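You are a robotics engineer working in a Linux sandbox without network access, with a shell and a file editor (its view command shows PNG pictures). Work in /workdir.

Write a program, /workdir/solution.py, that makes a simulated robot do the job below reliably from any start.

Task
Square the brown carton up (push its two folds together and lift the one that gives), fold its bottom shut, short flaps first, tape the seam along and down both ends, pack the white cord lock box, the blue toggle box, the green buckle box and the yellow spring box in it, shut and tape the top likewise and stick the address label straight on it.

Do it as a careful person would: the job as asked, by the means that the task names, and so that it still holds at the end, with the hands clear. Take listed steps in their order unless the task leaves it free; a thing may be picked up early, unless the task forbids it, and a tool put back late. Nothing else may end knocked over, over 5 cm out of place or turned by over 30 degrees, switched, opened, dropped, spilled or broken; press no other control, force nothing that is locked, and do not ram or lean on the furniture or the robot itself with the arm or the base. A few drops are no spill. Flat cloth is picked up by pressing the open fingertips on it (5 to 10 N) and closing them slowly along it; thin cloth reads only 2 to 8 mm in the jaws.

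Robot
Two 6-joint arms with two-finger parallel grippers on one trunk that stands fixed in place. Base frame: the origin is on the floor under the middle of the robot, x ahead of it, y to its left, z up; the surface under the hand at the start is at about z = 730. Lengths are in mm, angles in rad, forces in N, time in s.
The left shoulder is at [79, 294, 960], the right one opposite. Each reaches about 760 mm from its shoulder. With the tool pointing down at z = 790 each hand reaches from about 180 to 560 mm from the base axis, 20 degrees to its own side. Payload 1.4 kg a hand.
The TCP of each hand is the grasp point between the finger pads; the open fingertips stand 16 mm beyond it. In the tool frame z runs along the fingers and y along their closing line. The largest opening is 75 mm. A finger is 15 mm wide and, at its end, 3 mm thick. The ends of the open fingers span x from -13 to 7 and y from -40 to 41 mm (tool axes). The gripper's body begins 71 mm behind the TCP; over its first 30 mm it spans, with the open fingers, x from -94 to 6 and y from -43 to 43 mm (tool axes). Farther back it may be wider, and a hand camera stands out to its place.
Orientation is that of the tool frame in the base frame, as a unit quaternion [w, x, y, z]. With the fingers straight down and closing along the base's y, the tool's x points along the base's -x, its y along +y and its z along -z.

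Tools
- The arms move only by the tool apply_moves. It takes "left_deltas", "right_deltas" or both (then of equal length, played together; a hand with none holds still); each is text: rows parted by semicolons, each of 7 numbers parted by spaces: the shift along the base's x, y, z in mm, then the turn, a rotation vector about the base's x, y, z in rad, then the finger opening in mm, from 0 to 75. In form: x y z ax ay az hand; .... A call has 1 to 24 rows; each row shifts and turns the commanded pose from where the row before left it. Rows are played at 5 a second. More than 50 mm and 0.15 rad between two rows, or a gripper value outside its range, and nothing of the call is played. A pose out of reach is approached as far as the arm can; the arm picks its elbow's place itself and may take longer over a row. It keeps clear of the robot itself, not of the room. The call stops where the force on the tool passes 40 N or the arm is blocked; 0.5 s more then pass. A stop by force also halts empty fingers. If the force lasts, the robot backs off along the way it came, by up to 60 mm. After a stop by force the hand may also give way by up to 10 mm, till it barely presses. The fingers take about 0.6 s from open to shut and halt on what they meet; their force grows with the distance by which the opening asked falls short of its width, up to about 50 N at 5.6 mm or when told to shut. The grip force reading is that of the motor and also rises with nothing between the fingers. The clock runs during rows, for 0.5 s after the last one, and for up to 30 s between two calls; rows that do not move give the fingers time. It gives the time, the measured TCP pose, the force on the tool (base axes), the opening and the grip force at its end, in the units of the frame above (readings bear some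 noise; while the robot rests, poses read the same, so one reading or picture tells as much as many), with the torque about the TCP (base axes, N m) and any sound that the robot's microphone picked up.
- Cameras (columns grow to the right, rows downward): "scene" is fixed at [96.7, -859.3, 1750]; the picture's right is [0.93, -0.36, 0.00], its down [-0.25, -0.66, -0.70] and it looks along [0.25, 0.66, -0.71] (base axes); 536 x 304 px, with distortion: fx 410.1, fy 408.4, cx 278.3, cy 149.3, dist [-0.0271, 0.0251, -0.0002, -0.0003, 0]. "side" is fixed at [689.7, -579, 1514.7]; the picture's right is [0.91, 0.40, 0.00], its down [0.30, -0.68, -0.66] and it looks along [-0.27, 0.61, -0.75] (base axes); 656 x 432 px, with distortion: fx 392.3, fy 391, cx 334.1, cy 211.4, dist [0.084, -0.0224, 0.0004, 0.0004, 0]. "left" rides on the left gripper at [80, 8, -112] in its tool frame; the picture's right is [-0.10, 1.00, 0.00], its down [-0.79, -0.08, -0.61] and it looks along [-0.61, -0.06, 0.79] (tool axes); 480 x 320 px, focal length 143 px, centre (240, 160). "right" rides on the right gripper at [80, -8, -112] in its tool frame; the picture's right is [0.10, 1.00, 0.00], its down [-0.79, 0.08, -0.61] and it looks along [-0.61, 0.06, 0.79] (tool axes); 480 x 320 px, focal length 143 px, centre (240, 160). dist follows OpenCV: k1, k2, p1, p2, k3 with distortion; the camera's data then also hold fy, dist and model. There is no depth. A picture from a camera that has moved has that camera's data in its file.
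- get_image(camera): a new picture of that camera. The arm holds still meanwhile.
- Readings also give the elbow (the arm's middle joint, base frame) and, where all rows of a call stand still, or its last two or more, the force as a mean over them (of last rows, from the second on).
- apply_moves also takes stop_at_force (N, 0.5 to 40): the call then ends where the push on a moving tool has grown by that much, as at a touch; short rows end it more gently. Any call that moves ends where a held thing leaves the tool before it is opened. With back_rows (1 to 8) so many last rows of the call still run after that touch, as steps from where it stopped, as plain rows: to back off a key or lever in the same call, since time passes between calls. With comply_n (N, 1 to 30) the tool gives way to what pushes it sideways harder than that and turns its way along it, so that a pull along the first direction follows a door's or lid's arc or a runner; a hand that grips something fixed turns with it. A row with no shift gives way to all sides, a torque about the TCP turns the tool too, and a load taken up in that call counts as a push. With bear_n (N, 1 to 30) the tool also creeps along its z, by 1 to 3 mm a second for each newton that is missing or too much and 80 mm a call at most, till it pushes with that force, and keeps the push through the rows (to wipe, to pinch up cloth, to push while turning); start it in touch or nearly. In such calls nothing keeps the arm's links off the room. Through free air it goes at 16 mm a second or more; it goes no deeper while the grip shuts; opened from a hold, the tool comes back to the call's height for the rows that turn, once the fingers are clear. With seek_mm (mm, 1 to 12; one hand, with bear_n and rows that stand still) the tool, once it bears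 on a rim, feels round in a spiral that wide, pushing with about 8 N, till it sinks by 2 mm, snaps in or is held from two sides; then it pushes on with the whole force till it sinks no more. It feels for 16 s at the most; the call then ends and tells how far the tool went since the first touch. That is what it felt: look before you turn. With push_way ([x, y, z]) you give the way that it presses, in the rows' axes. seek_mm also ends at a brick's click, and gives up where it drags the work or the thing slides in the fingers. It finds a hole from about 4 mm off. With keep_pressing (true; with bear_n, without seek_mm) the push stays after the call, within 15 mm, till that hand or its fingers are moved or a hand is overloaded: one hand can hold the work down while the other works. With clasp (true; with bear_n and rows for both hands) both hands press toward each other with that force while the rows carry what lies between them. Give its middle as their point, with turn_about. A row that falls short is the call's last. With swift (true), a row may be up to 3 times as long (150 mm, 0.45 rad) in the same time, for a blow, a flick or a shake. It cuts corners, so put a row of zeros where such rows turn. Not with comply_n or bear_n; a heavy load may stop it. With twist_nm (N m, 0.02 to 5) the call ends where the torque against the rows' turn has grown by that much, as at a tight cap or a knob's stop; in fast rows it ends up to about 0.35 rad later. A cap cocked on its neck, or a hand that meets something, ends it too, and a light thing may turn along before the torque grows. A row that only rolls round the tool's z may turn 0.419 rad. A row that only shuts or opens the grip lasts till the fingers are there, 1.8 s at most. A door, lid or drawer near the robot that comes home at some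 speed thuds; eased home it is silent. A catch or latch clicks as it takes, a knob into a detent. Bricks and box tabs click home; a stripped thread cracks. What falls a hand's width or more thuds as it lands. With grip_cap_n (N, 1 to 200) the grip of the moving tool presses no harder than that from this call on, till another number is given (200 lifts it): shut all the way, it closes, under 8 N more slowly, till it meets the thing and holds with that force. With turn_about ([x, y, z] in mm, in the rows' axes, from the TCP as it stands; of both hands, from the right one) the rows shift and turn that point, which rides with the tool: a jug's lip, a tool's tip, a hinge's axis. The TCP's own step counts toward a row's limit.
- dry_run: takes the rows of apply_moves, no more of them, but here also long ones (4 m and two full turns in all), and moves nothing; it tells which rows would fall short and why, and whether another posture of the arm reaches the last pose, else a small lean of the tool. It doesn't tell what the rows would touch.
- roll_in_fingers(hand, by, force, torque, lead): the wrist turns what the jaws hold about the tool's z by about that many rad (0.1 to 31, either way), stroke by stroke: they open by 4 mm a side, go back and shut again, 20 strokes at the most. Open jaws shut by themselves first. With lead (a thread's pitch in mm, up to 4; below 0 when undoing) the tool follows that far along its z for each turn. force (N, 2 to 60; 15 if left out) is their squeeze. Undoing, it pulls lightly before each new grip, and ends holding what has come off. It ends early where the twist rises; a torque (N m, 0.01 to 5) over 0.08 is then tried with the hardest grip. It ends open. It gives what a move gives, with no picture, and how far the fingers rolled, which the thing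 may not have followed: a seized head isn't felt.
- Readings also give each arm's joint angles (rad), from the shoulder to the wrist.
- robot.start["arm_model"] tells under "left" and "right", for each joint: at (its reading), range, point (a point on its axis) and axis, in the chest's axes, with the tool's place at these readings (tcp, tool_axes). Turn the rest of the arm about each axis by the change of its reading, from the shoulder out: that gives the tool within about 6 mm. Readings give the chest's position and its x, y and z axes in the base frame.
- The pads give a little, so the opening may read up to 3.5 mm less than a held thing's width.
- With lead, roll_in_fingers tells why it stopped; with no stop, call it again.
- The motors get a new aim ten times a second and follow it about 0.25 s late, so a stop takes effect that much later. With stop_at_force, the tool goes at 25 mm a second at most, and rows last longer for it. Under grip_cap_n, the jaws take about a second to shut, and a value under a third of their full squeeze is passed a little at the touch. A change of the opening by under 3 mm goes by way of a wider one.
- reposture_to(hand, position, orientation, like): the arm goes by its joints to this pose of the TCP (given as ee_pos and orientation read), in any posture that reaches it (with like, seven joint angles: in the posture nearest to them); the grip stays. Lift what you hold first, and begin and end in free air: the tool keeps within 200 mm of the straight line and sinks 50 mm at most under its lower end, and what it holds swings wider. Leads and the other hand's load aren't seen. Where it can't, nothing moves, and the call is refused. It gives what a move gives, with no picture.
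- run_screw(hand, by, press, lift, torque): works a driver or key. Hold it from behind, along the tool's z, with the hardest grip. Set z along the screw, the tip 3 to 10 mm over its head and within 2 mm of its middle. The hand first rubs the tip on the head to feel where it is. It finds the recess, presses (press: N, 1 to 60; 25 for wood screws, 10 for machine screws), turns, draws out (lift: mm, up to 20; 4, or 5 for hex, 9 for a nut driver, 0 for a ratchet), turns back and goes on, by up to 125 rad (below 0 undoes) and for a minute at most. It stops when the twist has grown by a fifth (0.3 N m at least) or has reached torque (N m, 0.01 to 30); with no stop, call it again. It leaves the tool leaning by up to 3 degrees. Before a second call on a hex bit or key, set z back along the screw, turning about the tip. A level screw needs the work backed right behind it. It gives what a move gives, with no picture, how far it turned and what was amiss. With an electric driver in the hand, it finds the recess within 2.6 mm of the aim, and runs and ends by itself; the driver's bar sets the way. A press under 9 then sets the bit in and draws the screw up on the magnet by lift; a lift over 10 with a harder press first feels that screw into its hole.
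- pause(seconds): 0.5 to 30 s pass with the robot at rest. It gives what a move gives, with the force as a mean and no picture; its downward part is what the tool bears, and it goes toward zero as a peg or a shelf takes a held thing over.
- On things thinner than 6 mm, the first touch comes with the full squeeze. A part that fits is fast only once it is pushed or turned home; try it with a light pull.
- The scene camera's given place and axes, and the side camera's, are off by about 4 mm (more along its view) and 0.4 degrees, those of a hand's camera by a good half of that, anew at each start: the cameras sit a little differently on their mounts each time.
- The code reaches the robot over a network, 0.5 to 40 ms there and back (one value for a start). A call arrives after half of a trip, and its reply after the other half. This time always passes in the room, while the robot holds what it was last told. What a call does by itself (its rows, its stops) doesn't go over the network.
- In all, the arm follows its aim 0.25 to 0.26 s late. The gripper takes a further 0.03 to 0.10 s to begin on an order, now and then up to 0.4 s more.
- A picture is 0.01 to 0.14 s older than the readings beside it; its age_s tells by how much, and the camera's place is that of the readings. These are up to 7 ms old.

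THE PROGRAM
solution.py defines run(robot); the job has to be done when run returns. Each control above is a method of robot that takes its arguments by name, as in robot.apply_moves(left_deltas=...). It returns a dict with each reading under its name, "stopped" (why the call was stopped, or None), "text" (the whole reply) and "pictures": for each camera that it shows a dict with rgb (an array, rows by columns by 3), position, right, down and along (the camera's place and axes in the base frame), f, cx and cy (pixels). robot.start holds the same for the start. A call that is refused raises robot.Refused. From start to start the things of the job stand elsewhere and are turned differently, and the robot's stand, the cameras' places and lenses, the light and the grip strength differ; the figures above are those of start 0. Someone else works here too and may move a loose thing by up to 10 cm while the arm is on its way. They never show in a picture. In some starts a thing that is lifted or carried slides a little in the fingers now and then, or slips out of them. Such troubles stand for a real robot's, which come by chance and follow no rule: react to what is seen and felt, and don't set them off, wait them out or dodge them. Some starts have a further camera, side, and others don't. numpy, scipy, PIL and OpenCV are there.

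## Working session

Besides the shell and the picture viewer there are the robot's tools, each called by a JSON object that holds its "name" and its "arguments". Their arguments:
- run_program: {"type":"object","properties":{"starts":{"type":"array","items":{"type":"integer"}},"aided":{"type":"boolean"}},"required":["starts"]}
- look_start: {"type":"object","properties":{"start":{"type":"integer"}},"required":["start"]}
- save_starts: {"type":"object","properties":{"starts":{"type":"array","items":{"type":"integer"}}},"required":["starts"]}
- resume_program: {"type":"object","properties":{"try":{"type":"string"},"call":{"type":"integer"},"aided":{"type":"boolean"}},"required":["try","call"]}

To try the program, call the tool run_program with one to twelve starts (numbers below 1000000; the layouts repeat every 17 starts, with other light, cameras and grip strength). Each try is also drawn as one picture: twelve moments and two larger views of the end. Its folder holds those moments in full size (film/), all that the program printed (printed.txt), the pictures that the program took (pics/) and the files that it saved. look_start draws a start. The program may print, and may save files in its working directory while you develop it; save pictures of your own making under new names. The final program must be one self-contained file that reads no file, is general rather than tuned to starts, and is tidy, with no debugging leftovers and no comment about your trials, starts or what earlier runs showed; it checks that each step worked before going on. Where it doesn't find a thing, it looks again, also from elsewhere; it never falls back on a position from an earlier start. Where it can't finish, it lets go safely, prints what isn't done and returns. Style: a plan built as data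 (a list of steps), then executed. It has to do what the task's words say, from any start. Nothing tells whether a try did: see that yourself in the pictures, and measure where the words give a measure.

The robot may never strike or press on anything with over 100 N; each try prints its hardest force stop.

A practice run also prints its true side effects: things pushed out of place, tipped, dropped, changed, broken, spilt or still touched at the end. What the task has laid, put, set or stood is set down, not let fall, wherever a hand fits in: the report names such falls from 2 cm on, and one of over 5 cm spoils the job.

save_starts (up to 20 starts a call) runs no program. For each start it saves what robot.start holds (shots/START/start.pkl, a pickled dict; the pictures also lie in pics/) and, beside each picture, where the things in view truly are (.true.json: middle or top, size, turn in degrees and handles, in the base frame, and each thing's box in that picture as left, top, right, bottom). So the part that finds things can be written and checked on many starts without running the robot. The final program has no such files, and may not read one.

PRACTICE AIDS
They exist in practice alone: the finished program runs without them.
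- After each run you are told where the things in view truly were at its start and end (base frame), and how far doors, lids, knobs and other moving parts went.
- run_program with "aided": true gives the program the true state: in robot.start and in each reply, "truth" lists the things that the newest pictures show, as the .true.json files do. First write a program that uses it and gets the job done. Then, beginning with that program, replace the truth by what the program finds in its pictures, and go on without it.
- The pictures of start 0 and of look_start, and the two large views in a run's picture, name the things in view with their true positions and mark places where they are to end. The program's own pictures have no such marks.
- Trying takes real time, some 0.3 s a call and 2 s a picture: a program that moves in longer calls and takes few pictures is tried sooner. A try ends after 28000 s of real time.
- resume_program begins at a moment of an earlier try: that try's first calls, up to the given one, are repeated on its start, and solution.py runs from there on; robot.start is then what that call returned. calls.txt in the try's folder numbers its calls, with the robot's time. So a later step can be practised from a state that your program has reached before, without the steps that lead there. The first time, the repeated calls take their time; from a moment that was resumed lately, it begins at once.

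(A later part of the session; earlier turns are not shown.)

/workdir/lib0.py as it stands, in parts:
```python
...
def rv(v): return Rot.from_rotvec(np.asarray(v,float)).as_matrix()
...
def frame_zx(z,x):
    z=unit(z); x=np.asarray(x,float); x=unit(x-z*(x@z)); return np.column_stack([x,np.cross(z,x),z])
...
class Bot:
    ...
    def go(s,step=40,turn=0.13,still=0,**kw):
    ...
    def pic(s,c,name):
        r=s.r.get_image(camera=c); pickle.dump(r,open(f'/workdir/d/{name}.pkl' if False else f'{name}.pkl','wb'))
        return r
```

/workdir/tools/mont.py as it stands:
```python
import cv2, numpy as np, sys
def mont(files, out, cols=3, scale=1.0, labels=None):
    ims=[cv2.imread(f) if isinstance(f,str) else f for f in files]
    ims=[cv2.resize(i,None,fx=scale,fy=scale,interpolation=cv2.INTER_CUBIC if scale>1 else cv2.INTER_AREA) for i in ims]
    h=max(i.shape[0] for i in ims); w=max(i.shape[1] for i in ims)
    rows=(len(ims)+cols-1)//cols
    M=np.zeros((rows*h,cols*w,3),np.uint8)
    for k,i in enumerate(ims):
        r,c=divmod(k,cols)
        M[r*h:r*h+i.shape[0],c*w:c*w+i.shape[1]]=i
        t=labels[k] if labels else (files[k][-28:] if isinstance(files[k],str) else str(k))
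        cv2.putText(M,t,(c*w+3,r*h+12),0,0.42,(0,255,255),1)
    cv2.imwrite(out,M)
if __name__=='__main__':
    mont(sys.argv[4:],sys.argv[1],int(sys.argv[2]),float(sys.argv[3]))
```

View /workdir/v/m1.png

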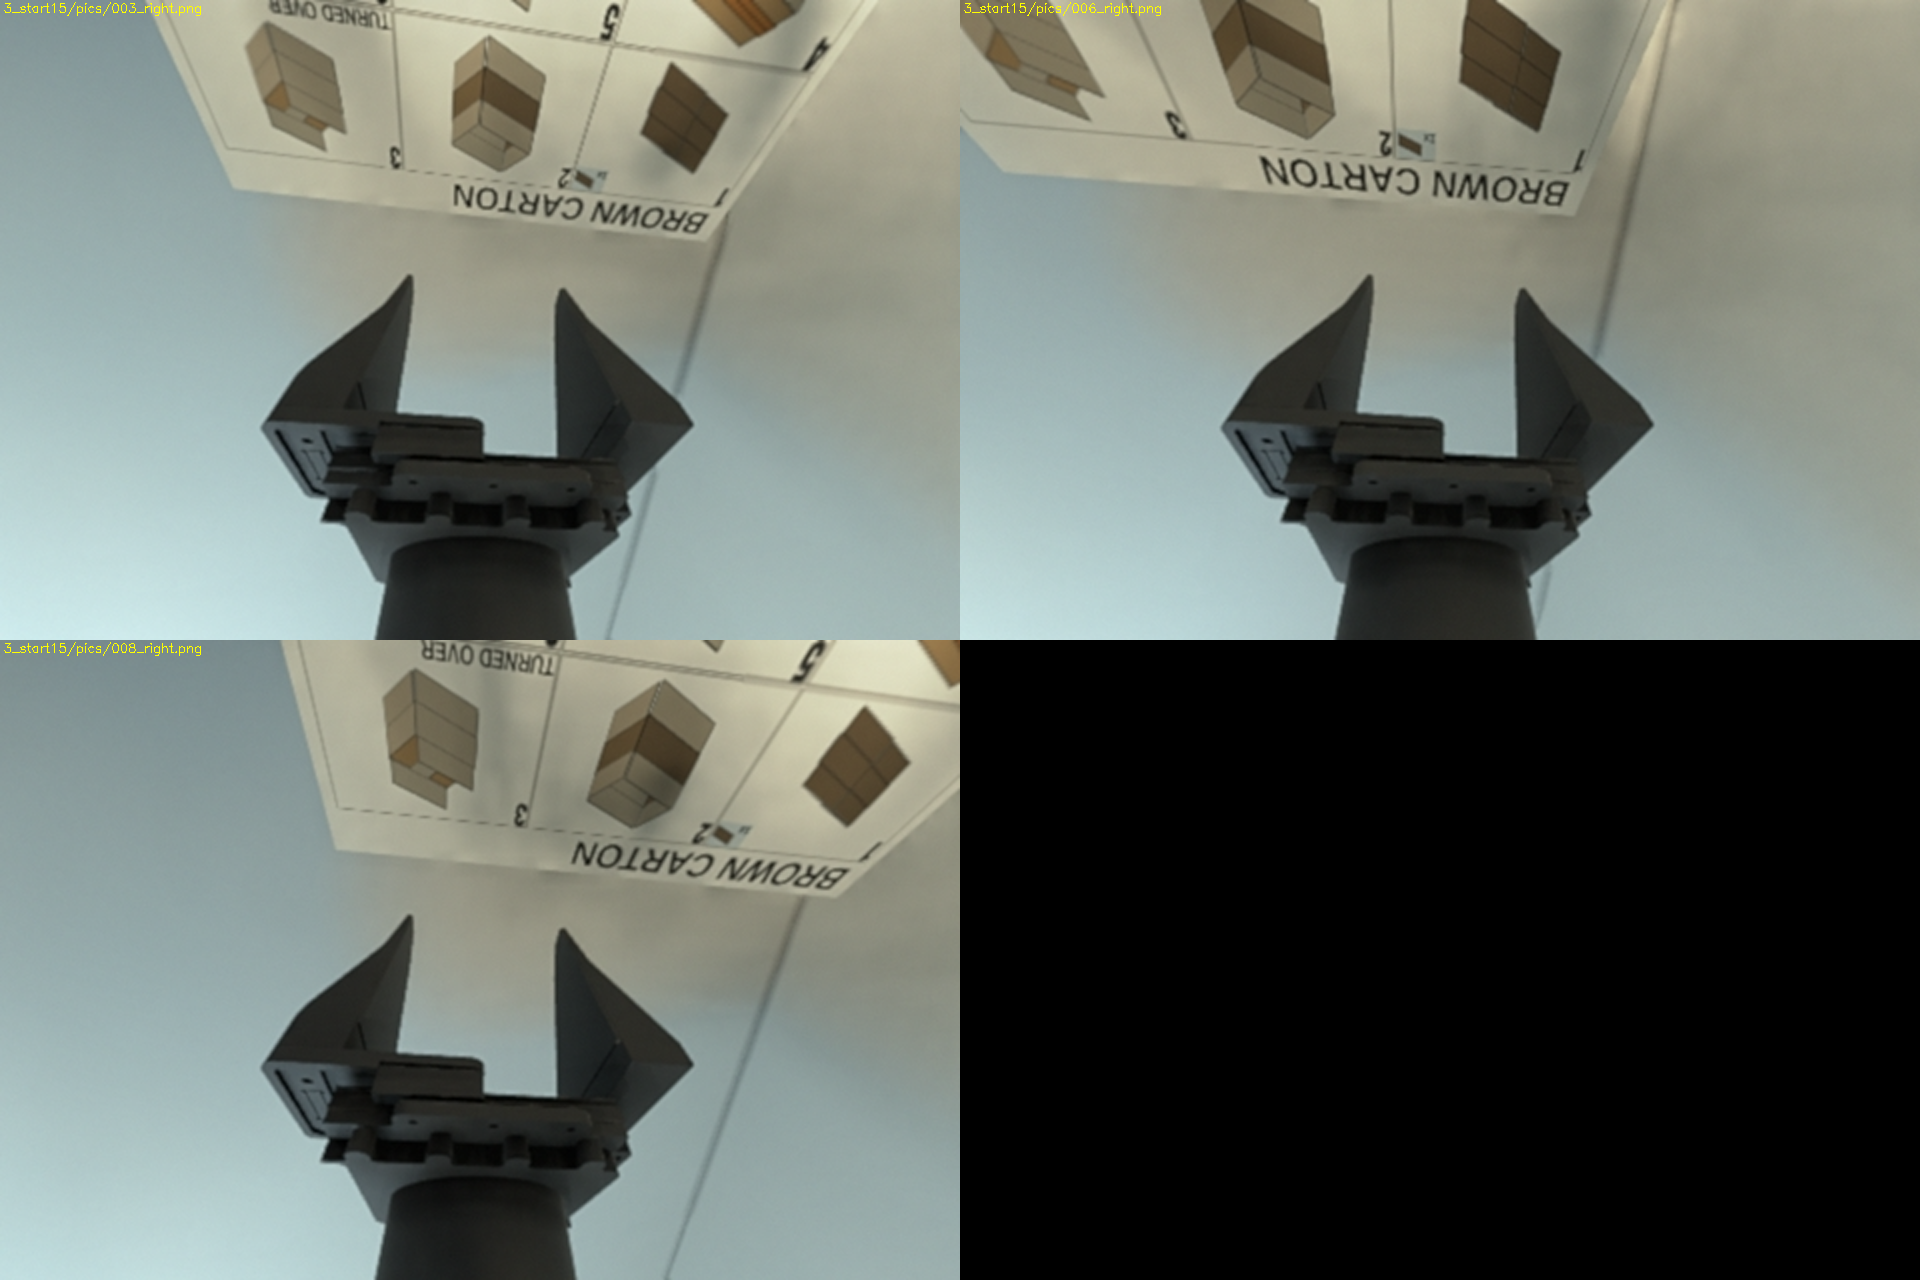

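```bash
cd /workdir; cat > solution.py <<'EOF'
import sys,os
sys.path.insert(0,'/workdir')
from lib0 import *
def run(robot):
    b=Bot(robot)
    d=np.array([.766,-.643,0]); up=np.array([0,0,1.]); lat=np.cross(up,d)
    c=np.array([603,-277,863.]); n=-d*.89+up*.454
    D=frame_zx([0,0,-1],[-1,0,0])
    b.go(left=([250,350,1000],D,75))
    for k in range(8): b.go(left=([250+k*1.0+1,350,1000],D,75))
    for k,(dl,du) in enumerate([(0,-40),(100,-70),(-100,-70),(0,-100)]):
        cam=c+n*(200 if k==0 else 180)+lat*dl+(up*.89+d*.454)*(du+40)
        a=np.radians(55); R=frame_zx(d*np.cos(a)-up*np.sin(a),-up)
        r=b.go(right=(cam-R@np.array([80,-8,-112]),R,75))
        r=b.pic('right',f'card{k}')
    b.go(right=([330,-300,950],D,75))
    for k,(p,az,a) in enumerate([([260,-500,900],-60,90),([130,-600,900],-80,90),([100,-680,860],-90,90),([20,-650,860],-60,70)]):
        az=np.radians(az);a=np.radians(a); d=np.array([np.cos(az),np.sin(az),0])
        R=frame_zx(d*np.cos(a)-up*np.sin(a),-d)
        b.go(right=(p,R,75)); r=b.pic('right',f'gun{k}')
        print([t for t in r['truth'] if 'tape' in t['name']])
    b.pic('scene','sc')
EOF
```

```text
(no output)
```

{"name": "run_program", "arguments": {"starts": [15], "aided": true}}

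```text
start 15: the program ran to its end; ended at 23 s after 27 calls; force stops 0; side effects: none; picture: runs/004_start15/film.png
truly, at the start (base frame, mm): white cord lock box middle [453.0, 36.0, 748.0], turned 8.0 degrees; brown carton inside top [299.0, -123.0, 808.0], turned -136.0 degrees; blue toggle box middle [534.0, 186.0, 748.0], turned 44.0 degrees; green buckle box middle [572.0, -15.0, 748.0], turned 141.0 degrees; yellow spring box middle [644.0, 65.0, 748.0], turned -93.0 degrees; address label middle [303.0, -485.0, 805.0], turned -148.0 degrees; brown carton left bottom flap middle [297.0, -70.0, 738.0], turned to 0.0 degrees (shut 90.0, open 0.0); brown carton back top flap middle [276.0, -316.0, 741.0], turned to 0.0 degrees (shut 90.0, open 0.0); brown carton back wall middle [219.0, -256.0, 741.0], turned to 178.0 degrees (shut 90.0, open 0.0); brown carton front top flap middle [385.0, -213.0, 732.0], turned to 0.0 degrees (shut 90.0, open 0.0); brown carton front bottom flap middle [269.0, -92.0, 732.0], turned to 0.0 degrees (shut 90.0, open 0.0); brown carton left top flap middle [407.0, -186.0, 738.0], turned to 0.0 degrees (shut 90.0, open 0.0); brown carton left wall middle [352.0, -128.0, 738.0], turned to 2.0 degrees (shut 90.0, open 0.0); brown carton back bottom flap middle [161.0, -195.0, 741.0], turned to 0.0 degrees (shut 90.0, open 0.0); label feeder middle [317.0, -507.0, 767.0], turned -148.0 degrees; carton leaflet middle [626.0, -296.0, 863.0], turned -130.0 degrees
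truly, at the end (base frame, mm): white cord lock box middle [453.0, 36.0, 748.0], turned 8.0 degrees; brown carton inside top [299.0, -123.0, 808.0], turned -136.0 degrees; blue toggle box middle [534.0, 186.0, 748.0], turned 44.0 degrees; green buckle box middle [572.0, -15.0, 748.0], turned 141.0 degrees; yellow spring box middle [644.0, 65.0, 748.0], turned -93.0 degrees; address label middle [303.0, -485.0, 805.0], turned -148.0 degrees; red tape gun middle [47.0, -500.0, 759.0], turned -49.0 degrees; first sideboard drawer middle [-150.0, -818.0, 914.0], slid to 0.0 (shut 0.0, open 300.0); label feeder middle [317.0, -507.0, 767.0], turned -148.0 degrees; brown carton back top flap middle [276.0, -316.0, 741.0], turned to 0.0 degrees (shut 90.0, open 0.0); brown carton back wall middle [219.0, -256.0, 741.0], turned to 178.0 degrees (shut 90.0, open 0.0)
truly, parts that move: brown carton left bottom flap turns from 90 (shut) to 0 (open) degrees: 0 at the start, 0 to 0 on the way, 0 at the end; brown carton back top flap turns from 90 (shut) to 0 (open) degrees: 0 at the start, 0 to 0 on the way, 0 at the end; brown carton back wall turns from 90 (shut) to 0 (open) degrees: 178 at the start, 178 to 178 on the way, 178 at the end; brown carton front top flap turns from 90 (shut) to 0 (open) degrees: 0 at the start, 0 to 0 on the way, 0 at the end; brown carton front bottom flap turns from 90 (shut) to 0 (open) degrees: 0 at the start, 0 to 0 on the way, 0 at the end; brown carton left top flap turns from 90 (shut) to 0 (open) degrees: 0 at the start, 0 to 0 on the way, 0 at the end; brown carton left wall turns from 90 (shut) to 0 (open) degrees: 2 at the start, 2 to 2 on the way, 2 at the end; brown carton back bottom flap turns from 90 (shut) to 0 (open) degrees: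 0 at the start, 0 to 0 on the way, 0 at the end
 q [-0.211, -0.101, 0.0, 1.847, 1.393, 1.574, -0.216]
 t10.2 right p [ 567.8 -242.1  910.7] err [-3.39 -2.24  2.75] deg [-0.03  0.5   0.22] F [-0.4, 0.1, 0.1] gap 75.0 q [0.204, 0.714, 0.0, 1.173, 0.852, 2.033, 0.799]
 t11.4 right p [ 619.4 -185.3  877.7] err [-19.29 -19.36   5.53] deg [-0.13  1.07  0.39] F [-0.3, -0.7, -0.1] gap 75.0 q [0.288, 1.227, 0.0, 0.344, 1.218, 2.065, 0.887]
 t13.2 right p [ 495.6 -334.6  876.4] err [-14.49 -15.46   4.23] deg [-0.24  0.27 -0.2 ] F [0.4, 0.5, 0.5] gap 75.0 q [0.012, 0.408, 0.0, 1.806, 0.443, 1.96, 0.614]
 t14.4 right p [ 548.1 -252.   855.9] err [-15.86 -18.21  10.43] deg [ 0.2  -0.47  0.39] F [-2.4, -0.6, -0.1] gap 75.0 q [0.19, 0.656, 0.0, 1.496, 0.562, 2.028, 0.785]
 t16.6 right p [ 319.2 -317.6  956.5] err [-10.8 -17.6   6.5] deg [ 0.   -0.34 -0.34] F [0.6, 0.7, 0.3] gap 75.0 q [-0.059, 0.12, 0.0, 1.791, 1.227, 1.571, -0.054]
 t19.0 right p [ 243.  -512.6  908.1] err [-17.  -12.6   8.1] deg [-0.14  0.21  0.82] F [0.8, 0.4, -0.1] gap 75.0 q [-0.881, 0.236, 0.0, 1.85, 1.058, 1.576, 0.154]
[{'name': 'red tape gun', 'centre': [47.0, -500.0, 759.0], 'size': [307.0, 125.0, 58.0], 'yaw': -49.0, 'tilt': 0, 'foot_top_z': [730.0, 788.0], 'handles': [[-28.0, -441.0, 759.0]]}]
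 t20.6 right p [ 114.  -613.2  907.7] err [-16.  -13.2   7.7] deg [-0.24 -0.1  -0.34] F [-0.6, 2.1, -0.1] gap 75.0 q [-1.4, 0.368, 0.0, 1.674, 1.094, 1.569, 0.0]
[{'name': 'red tape gun', 'centre': [47.0, -500.0, 759.0], 'size': [307.0, 125.0, 58.0], 'yaw': -49.0, 'tilt': 0, 'foot_top_z': [730.0, 788.0], 'handles': [[-28.0, -441.0, 759.0]]}]
STOPPED stopped in row 3 (right hand): the arm was blocked (forearm on something outside); the commanded pose is now the measured one
 t21.8 right p [ 102.9 -645.5  893.6] err [ 2.9 34.5 33.6] deg [0.97 0.16 6.32] F [1.1, -0.8, 0.5] gap 75.0 q [-1.449, 0.517, 0.0, 1.52, 1.122, 1.573, 0.012]
[{'name': 'red tape gun', 'centre': [47.0, -500.0, 759.0], 'size': [307.0, 125.0, 58.0], 'yaw': -49.0, 'tilt': 0, 'foot_top_z': [730.0, 788.0], 'handles': [[-28.0, -441.0, 759.0]]}]
STOPPED stopped in row 3 (right hand): the arm was blocked; the commanded pose is now the measured one
 t22.9 right p [  90.8 -639.   889.2] err [70.8 11.  29.2] deg [ 17.62   6.51 -19.02] F [-0.2, 1.3, -0.7] gap 75.0 q [-1.471, 0.452, 0.0, 1.627, 1.038, 1.567, -0.087]
[{'name': 'red tape gun', 'centre': [47.0, -500.0, 759.0], 'size': [307.0, 125.0, 58.0], 'yaw': -49.0, 'tilt': 0, 'foot_top_z': [730.0, 788.0], 'handles': [[-28.0, -441.0, 759.0]]}]
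```

```bash
cd /workdir; head -10 runs/004_start15/printed.txt | cut -c1-150; python3 - <<'EOF'
import pickle,cv2,sys
sys.path.insert(0,'tools')
from mont import mont
L=lambda n,c='right': pickle.load(open(f'runs/004_start15/{n}.pkl','rb'))['pictures'][c]['rgb'][:,:,::-1]
mont([L(f'card{k}')[:200,30:450][::-1,::-1].copy() for k in range(4)],'v/m1.png',2,2.2)
mont([L(f'gun{k}')[:220][::-1,::-1].copy() for k in range(4)],'v/m2.png',2,1.6)
EOF
```

```text
 t2.0 left p [253.3 351.7 999.3] err [ 3.3  1.7 -0.7] deg [ 0.23 -0.46 -0.23] F [1.0, 0.2, 0.5] gap 75.1 q [-0.211, -0.119, 0.0, 1.859, 1.391, 1.574, 
 t2.7 left p [252.3 352.3 999.2] err [ 1.3  2.3 -0.8] deg [ 0.34 -0.23 -0.11] F [0.0, -0.1, -0.9] gap 75.1 q [-0.215, -0.119, 0.0, 1.859, 1.395, 1.574
 t3.5 left p [252.5 352.2 999.1] err [ 0.5  2.2 -0.9] deg [ 0.34 -0.23 -0.23] F [-0.2, 0.0, -0.4] gap 75.1 q [-0.215, -0.119, 0.0, 1.859, 1.393, 1.574
 t4.2 left p [252.3 352.1 999.1] err [-0.7  2.1 -0.9] deg [ 0.34 -0.23 -0.23] F [-0.8, -0.7, -1.5] gap 75.1 q [-0.213, -0.117, 0.0, 1.859, 1.395, 1.57
 t5.0 left p [252.7 352.  998.9] err [-1.3  2.  -1.1] deg [ 0.34 -0.23 -0.23] F [-0.9, 0.1, 0.1] gap 75.1 q [-0.213, -0.115, 0.0, 1.859, 1.395, 1.574,
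 t5.7 left p [253.  352.2 998.8] err [-2.   2.2 -1.2] deg [ 0.34 -0.11 -0.23] F [-1.4, 0.2, -0.9] gap 75.1 q [-0.213, -0.113, 0.0, 1.857, 1.395, 1.574
 t6.4 left p [254.4 352.1 998.6] err [-1.6  2.1 -1.4] deg [ 0.34 -0.11 -0.23] F [-1.6, -0.5, -0.6] gap 75.1 q [-0.211, -0.108, 0.0, 1.854, 1.395, 1.57
 t7.2 left p [254.7 351.7 998.6] err [-2.3  1.7 -1.4] deg [ 0.23 -0.11 -0.34] F [-0.9, -0.1, -0.8] gap 75.1 q [-0.209, -0.106, 0.0, 1.852, 1.395, 1.57
 t7.9 left p [256.1 352.3 998.3] err [-1.9  2.3 -1.7] deg [ 0.23  0.   -0.34] F [-0.7, -0.2, -0.5] gap 75.1 q [-0.211, -0.101, 0.0, 1.847, 1.393, 1.57
 t10.2 right p [ 567.8 -242.1  910.7] err [-3.39 -2.24  2.75] deg [-0.03  0.5   0.22] F [-0.4, 0.1, 0.1] gap 75.0 q [0.204, 0.714, 0.0, 1.173, 0.852, 
```

View /workdir/v/m1.png

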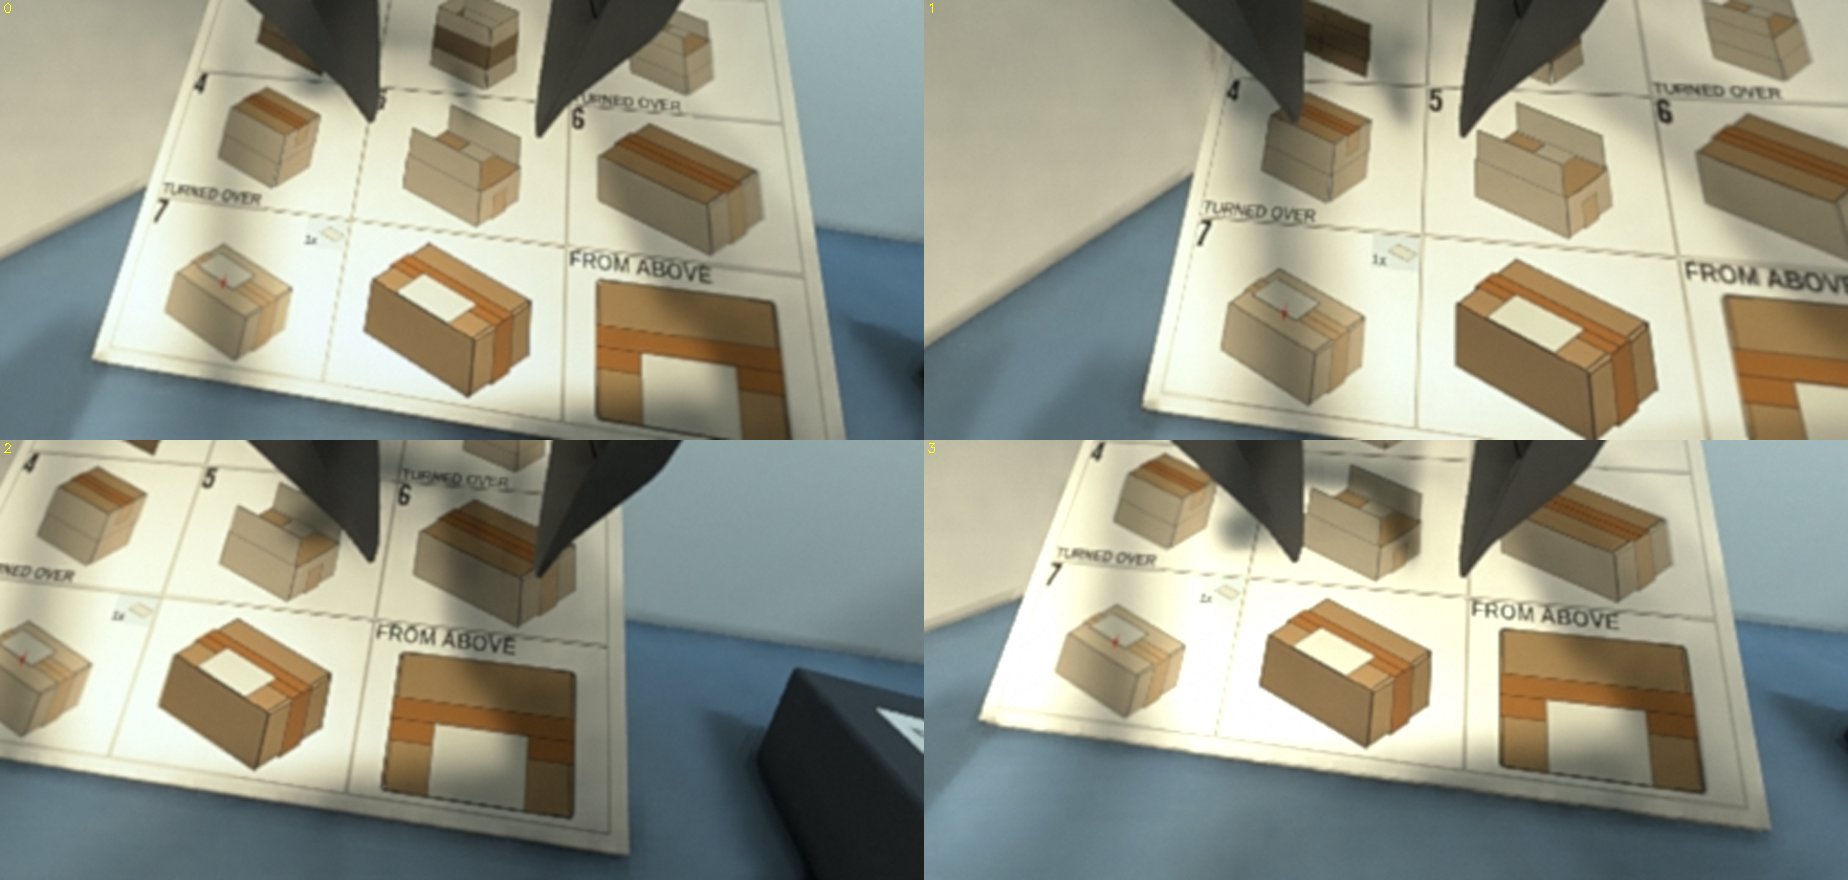

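View /workdir/v/m2.png

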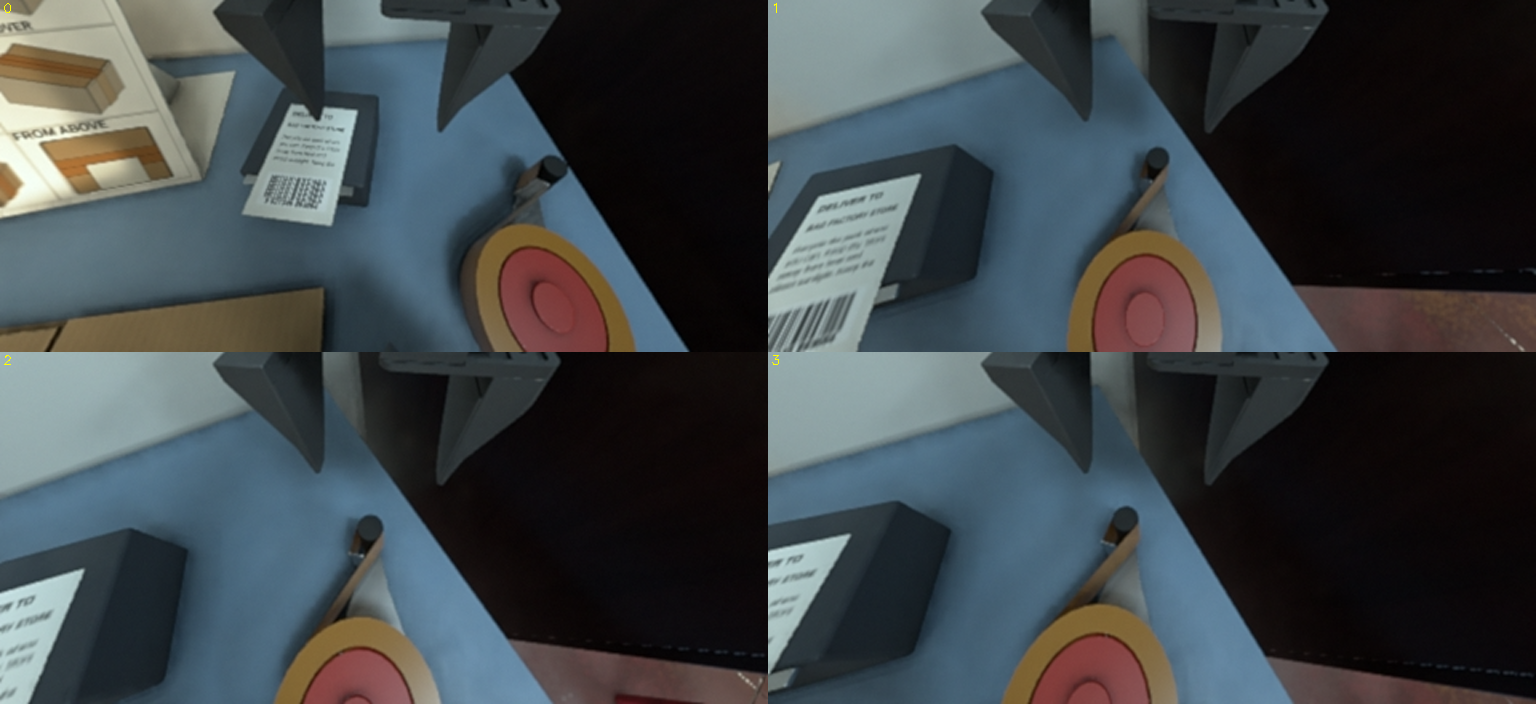

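```bash
cd /workdir; cat > solution.py <<'EOF'
import sys,os
sys.path.insert(0,'/workdir')
from lib0 import *
def run(robot):
    b=Bot(robot)
    up=np.array([0,0,1.])
    D=frame_zx([0,0,-1],[-1,0,0])
    b.go(right=([400,-380,950],D,75))
    r=b.pic('right','g')
    g=[t for t in r['truth'] if 'tape' in t['name']][0]; print(r['truth'])
    y=np.radians(g['yaw']); ex=np.array([np.cos(y),np.sin(y),0]); ey=np.cross(up,ex); c=np.array(g['centre'])
    head=c+ex*130-ey*35
    for k,(cam,az,a) in enumerate([(c+[-60,0,270],0,100),(head+[-20,0,175],0,95),(head+[-90,0,160],0,75),(head+[-10,110,150],-80,75),(head+[-10,-110,150],80,75),(head+[-10,-135,85],70,50)]):
        az=np.radians(az);a=np.radians(a); d=np.array([np.cos(az),np.sin(az),0])
        R=frame_zx(d*np.cos(a)-up*np.sin(a),-d-up*(a<1.2))
        r=b.go(right=(cam-R@np.array([80,-8,-112]),R,75)); print([l for l in r['text'].split('\n') if not l.startswith(('left_','right_','chest','t:'))])
        r=b.pic('right',f'gun{k}')
    b.go(right=([400,-300,950],D,75))
    b.go(right=([420,-60,950],D,75),left=([400,130,900],frame_zx([0,-1,-1],[0,0,-1]),75))
    b.pic('left','h0'); b.pic('side','h0s')
    b.go(right=([420,-60,950],rv([0,0,1.57])@D,75))
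    b.pic('left','h1'); b.pic('side','h1s')
    b.go(right=([420,-60,950],rv([0,0,1.57])@D,0),still=4)
    b.pic('left','h2'); b.pic('right','h2r')
EOF
```

```text
(no output)
```

{"name": "run_program", "arguments": {"starts": [0], "aided": true}}

```text
start 0: the program ran to its end; ended at 24 s after 24 calls; force stops 0; side effects: none; picture: runs/005_start0/film.png
truly, at the start (base frame, mm): brown carton middle [360.0, -31.0, 732.0], turned -71.0 degrees; white cord lock box middle [332.0, 212.0, 748.0], turned 29.0 degrees; brown carton inside top [322.0, -44.0, 808.0], turned -71.0 degrees; blue toggle box middle [457.0, 361.0, 748.0], turned 37.0 degrees; green buckle box middle [471.0, 257.0, 748.0], turned 160.0 degrees; yellow spring box middle [592.0, 223.0, 748.0], turned 68.0 degrees; address label middle [638.0, -318.0, 805.0], turned -106.0 degrees; brown carton left bottom flap middle [273.0, -24.0, 738.0], turned to 0.0 degrees (shut 90.0, open 0.0); brown carton front bottom flap middle [280.0, -58.0, 732.0], turned to 0.0 degrees (shut 90.0, open 0.0); brown carton left wall middle [348.0, 2.0, 738.0], turned to 2.0 degrees (shut 90.0, open 0.0); brown carton back bottom flap middle [329.0, -200.0, 741.0], turned to 0.0 degrees (shut 90.0, open 0.0); brown carton left top flap middle [424.0, 28.0, 738.0], turned to 0.0 degrees (shut 90.0, open 0.0); brown carton back wall middle [408.0, -173.0, 741.0], turned to 178.0 degrees (shut 90.0, open 0.0); brown carton front top flap middle [439.0, -4.0, 732.0], turned to 0.0 degrees (shut 90.0, open 0.0); brown carton right bottom flap middle [344.0, -232.0, 734.0], turned to -0.0 degrees (shut 90.0, open 0.0); brown carton back top flap middle [488.0, -145.0, 741.0], turned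 to 0.0 degrees (shut 90.0, open 0.0)
truly, at the end (base frame, mm): brown carton middle [360.0, -31.0, 732.0], turned -71.0 degrees; white cord lock box middle [332.0, 212.0, 748.0], turned 29.0 degrees; brown carton inside top [322.0, -44.0, 808.0], turned -71.0 degrees; blue toggle box middle [457.0, 361.0, 748.0], turned 37.0 degrees; green buckle box middle [471.0, 257.0, 748.0], turned 160.0 degrees; yellow spring box middle [592.0, 223.0, 748.0], turned 68.0 degrees; address label middle [638.0, -318.0, 805.0], turned -106.0 degrees; brown carton left top flap middle [424.0, 28.0, 738.0], turned to 0.0 degrees (shut 90.0, open 0.0); brown carton left wall middle [348.0, 2.0, 738.0], turned to 2.0 degrees (shut 90.0, open 0.0); brown carton front top flap middle [439.0, -4.0, 732.0], turned to 0.0 degrees (shut 90.0, open 0.0); brown carton left bottom flap middle [273.0, -24.0, 738.0], turned to 0.0 degrees (shut 90.0, open 0.0); brown carton front bottom flap middle [280.0, -58.0, 732.0], turned to 0.0 degrees (shut 90.0, open 0.0); brown carton back bottom flap middle [329.0, -200.0, 741.0], turned to 0.0 degrees (shut 90.0, open 0.0); brown carton back wall middle [408.0, -173.0, 741.0], turned to 178.0 degrees (shut 90.0, open 0.0); brown carton right bottom flap middle [344.0, -232.0, 734.0], turned to -0.0 degrees (shut 90.0, open 0.0); brown carton back top flap middle [488.0, -145.0, 741.0], turned to 0.0 degrees (shut 90.0, open 0.0)
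truly, parts that move: brown carton left bottom flap turns from 90 (shut) to 0 (open) degrees: 0 at the start, 0 to 0 on the way, 0 at the end; brown carton front bottom flap turns from 90 (shut) to 0 (open) degrees: 0 at the start, 0 to 0 on the way, 0 at the end; brown carton left wall turns from 90 (shut) to 0 (open) degrees: 2 at the start, 2 to 2 on the way, 2 at the end; brown carton back bottom flap turns from 90 (shut) to 0 (open) degrees: 0 at the start, 0 to 0 on the way, 0 at the end; brown carton left top flap turns from 90 (shut) to 0 (open) degrees: 0 at the start, 0 to 0 on the way, 0 at the end; brown carton back wall turns from 90 (shut) to 0 (open) degrees: 178 at the start, 178 to 178 on the way, 178 at the end; brown carton front top flap turns from 90 (shut) to 0 (open) degrees: 0 at the start, 0 to 0 on the way, 0 at the end; brown carton right bottom flap turns from 90 (shut) to 0 (open) degrees: -0 at the start, -0 to -0 on the way, -0 at the end
axis': [0.33, -0.94, 0.03], 'pivot': [459.0, -192.0, 734.0], 'now': -0.0, 'shut_open': [90.0, 0.0]}]
 t3.5 right p [ 413.  -340.4  905. ] err [-1.34  0.6   0.19] deg [ 0.22 -0.82 -0.13] F [-1.9, -0.1, 0.3] gap 74.9 q [-0.096, 0.682, 0.0, 1.248, 1.372, 1.581, -0.094]
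["right joints allow a turn about the tool's z of: [2.094, -1.92]"]
 t4.7 right p [ 519.6 -360.9  866. ] err [-71.79  26.3   50.55] deg [-0.91 -6.15  0.15] F [-3.2, -0.5, -1.1] gap 74.9 q [-0.115, 1.058, 0.0, 0.682, 1.379, 1.583, -0.117]
['right hand out of reach, approached as far as the arm can: row 3 (row 3: joint 4 at its end (1 is at the shoulder); short by 19.0 mm and 0.0 rad)', "right joints allow a turn about the tool's z of: [2.269, -1.92]"]
 t5.9 right p [ 451.9 -358.9  878.3] err [-105.82   28.3    46.78] deg [-0.33  4.45 -0.16] F [2.6, 0.2, 0.1] gap 74.9 q [-0.141, 0.524, 0.0, 1.552, 0.885, 1.55, -0.138]
["right joints allow a turn about the tool's z of: [2.269, -1.92]"]
 t8.7 right p [ 452.7 -359.8  875.3] err [-105.09   28.66   53.78] deg [2.77 0.01 0.67] F [-0.7, -0.3, 0.1] gap 74.9 q [-0.169, 0.513, 0.0, 1.576, 0.969, 1.768, 1.21]
["right joints allow a turn about the tool's z of: [0.698, -3.316]"]
 t13.7 right p [ 435.2 -373.1  869.4] err [-106.83   26.06   47.88] deg [-2.83  1.14 -0.53] F [-1.4, -0.2, -1.0] gap 74.9 q [-0.169, 0.49, 0.0, 1.632, 1.026, 1.361, -1.555]
["right joints allow a turn about the tool's z of: [3.84, -0.349]"]
 t15.1 right p [ 462.8 -375.5  862.5] err [-106.72   26.72   52.87] deg [-2.87  1.33  0.36] F [-1.0, 1.3, 0.4] gap 74.9 q [-0.342, 0.593, 0.0, 1.553, 1.0, 0.929, -1.573]
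["right joints allow a turn about the tool's z of: [3.665, -0.349]"]
 t17.9 right p [ 294.4 -272.8  998.6] err [-105.6   27.2   48.6] deg [0.34 3.55 0.11] F [-0.6, 0.4, -0.5] gap 74.9 q [0.091, 0.086, 0.0, 1.677, 1.442, 1.559, 0.089]
 t21.0 left p [393.8 135.6 904.1] err [-6.2  5.6  4.1] deg [3.25 2.77 6.49] F [-1.9, -0.9, -0.5] gap 74.7 q [0.255, 0.255, 0.0, 1.908, 0.709, 0.887, -1.087]
 t21.0 right p [ 317.9  -65.2 1000.6] err [-102.1   -5.2   50.6] deg [1.6  0.69 0.23] F [-1.7, -0.4, -1.2] gap 74.9 q [0.648, 0.438, 0.0, 1.208, 1.487, 1.541, 0.644]
 t22.2 right p [317.7 -64.3 998.3] err [-102.3   -4.3   48.3] deg [  1.14   1.66 -76.96] F [-1.5, -1.6, -1.6] gap 74.9 q [0.672, 0.459, 0.0, 1.187, 1.487, 1.541, 0.445]
 t24.3 right p [318.4 -62.9 998.3] err [-101.6   -2.9   48.3] deg [  1.05   1.57 -76.51] F [-1.8, -1.0, -1.6] gap 0.0 q [0.675, 0.464, 0.0, 1.178, 1.487, 1.543, 0.442]
```

```bash
cd /workdir; python3 - <<'EOF'
import pickle,cv2,sys
sys.path.insert(0,'tools')
from mont import mont
L=lambda n,c='right': pickle.load(open(f'runs/005_start0/{n}.pkl','rb'))['pictures'][c]['rgb'][:,:,::-1]
mont([L(f'gun{k}')[:200,80:400][::-1,::-1].copy() for k in range(6)],'v/m1.png',3,1.9)
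for t in pickle.load(open('runs/005_start0/g.pkl','rb'))['truth']:
    if 'tape' in t['name'] or 'right' in t['name'] or 'carton' not in t['name']: print(t)
EOF
```

```text
{'name': 'white cord lock box', 'centre': [332.0, 212.0, 748.0], 'size': [95.0, 50.0, 36.0], 'yaw': 29.0, 'tilt': 0, 'foot_top_z': [730.0, 766.0]}
{'name': 'blue toggle box', 'centre': [457.0, 361.0, 748.0], 'size': [95.0, 50.0, 36.0], 'yaw': 37.0, 'tilt': 0, 'foot_top_z': [730.0, 766.0]}
{'name': 'green buckle box', 'centre': [471.0, 257.0, 748.0], 'size': [95.0, 50.0, 36.0], 'yaw': 160.0, 'tilt': 0, 'foot_top_z': [730.0, 766.0]}
{'name': 'yellow spring box', 'centre': [592.0, 223.0, 748.0], 'size': [95.0, 50.0, 36.0], 'yaw': 68.0, 'tilt': 0, 'foot_top_z': [730.0, 766.0]}
{'name': 'address label', 'centre': [638.0, -318.0, 805.0], 'size': [76.0, 114.0, 0.0], 'yaw': -106.0, 'tilt': 0, 'foot_top_z': [804.0, 806.0]}
{'name': 'red tape gun', 'centre': [415.0, -349.0, 759.0], 'size': [307.0, 125.0, 58.0], 'yaw': -5.0, 'tilt': 0, 'foot_top_z': [730.0, 788.0], 'handles': [[321.0, -358.0, 759.0]]}
{'name': 'brown carton right bottom flap', 'centre': [344.0, -232.0, 734.0], 'handles': [[308.0, -219.0, 734.0]], 'moves': 'turns', 'axis': [-0.33, 0.94, -0.03], 'pivot': [380.0, -219.0, 734.0], 'now': -0.0, 'shut_open': [90.0, 0.0]}
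{'name': 'brown carton right top flap', 'centre': [495.0, -180.0, 734.0], 'handles': [[524.0, -170.0, 734.0]], 'moves': 'turns', 'axis': [0.33, -0.94, 0.03], 'pivot': [459.0, -192.0, 734.0], 'now': -0.0, 'shut_open': [90.0, 0.0]}
```

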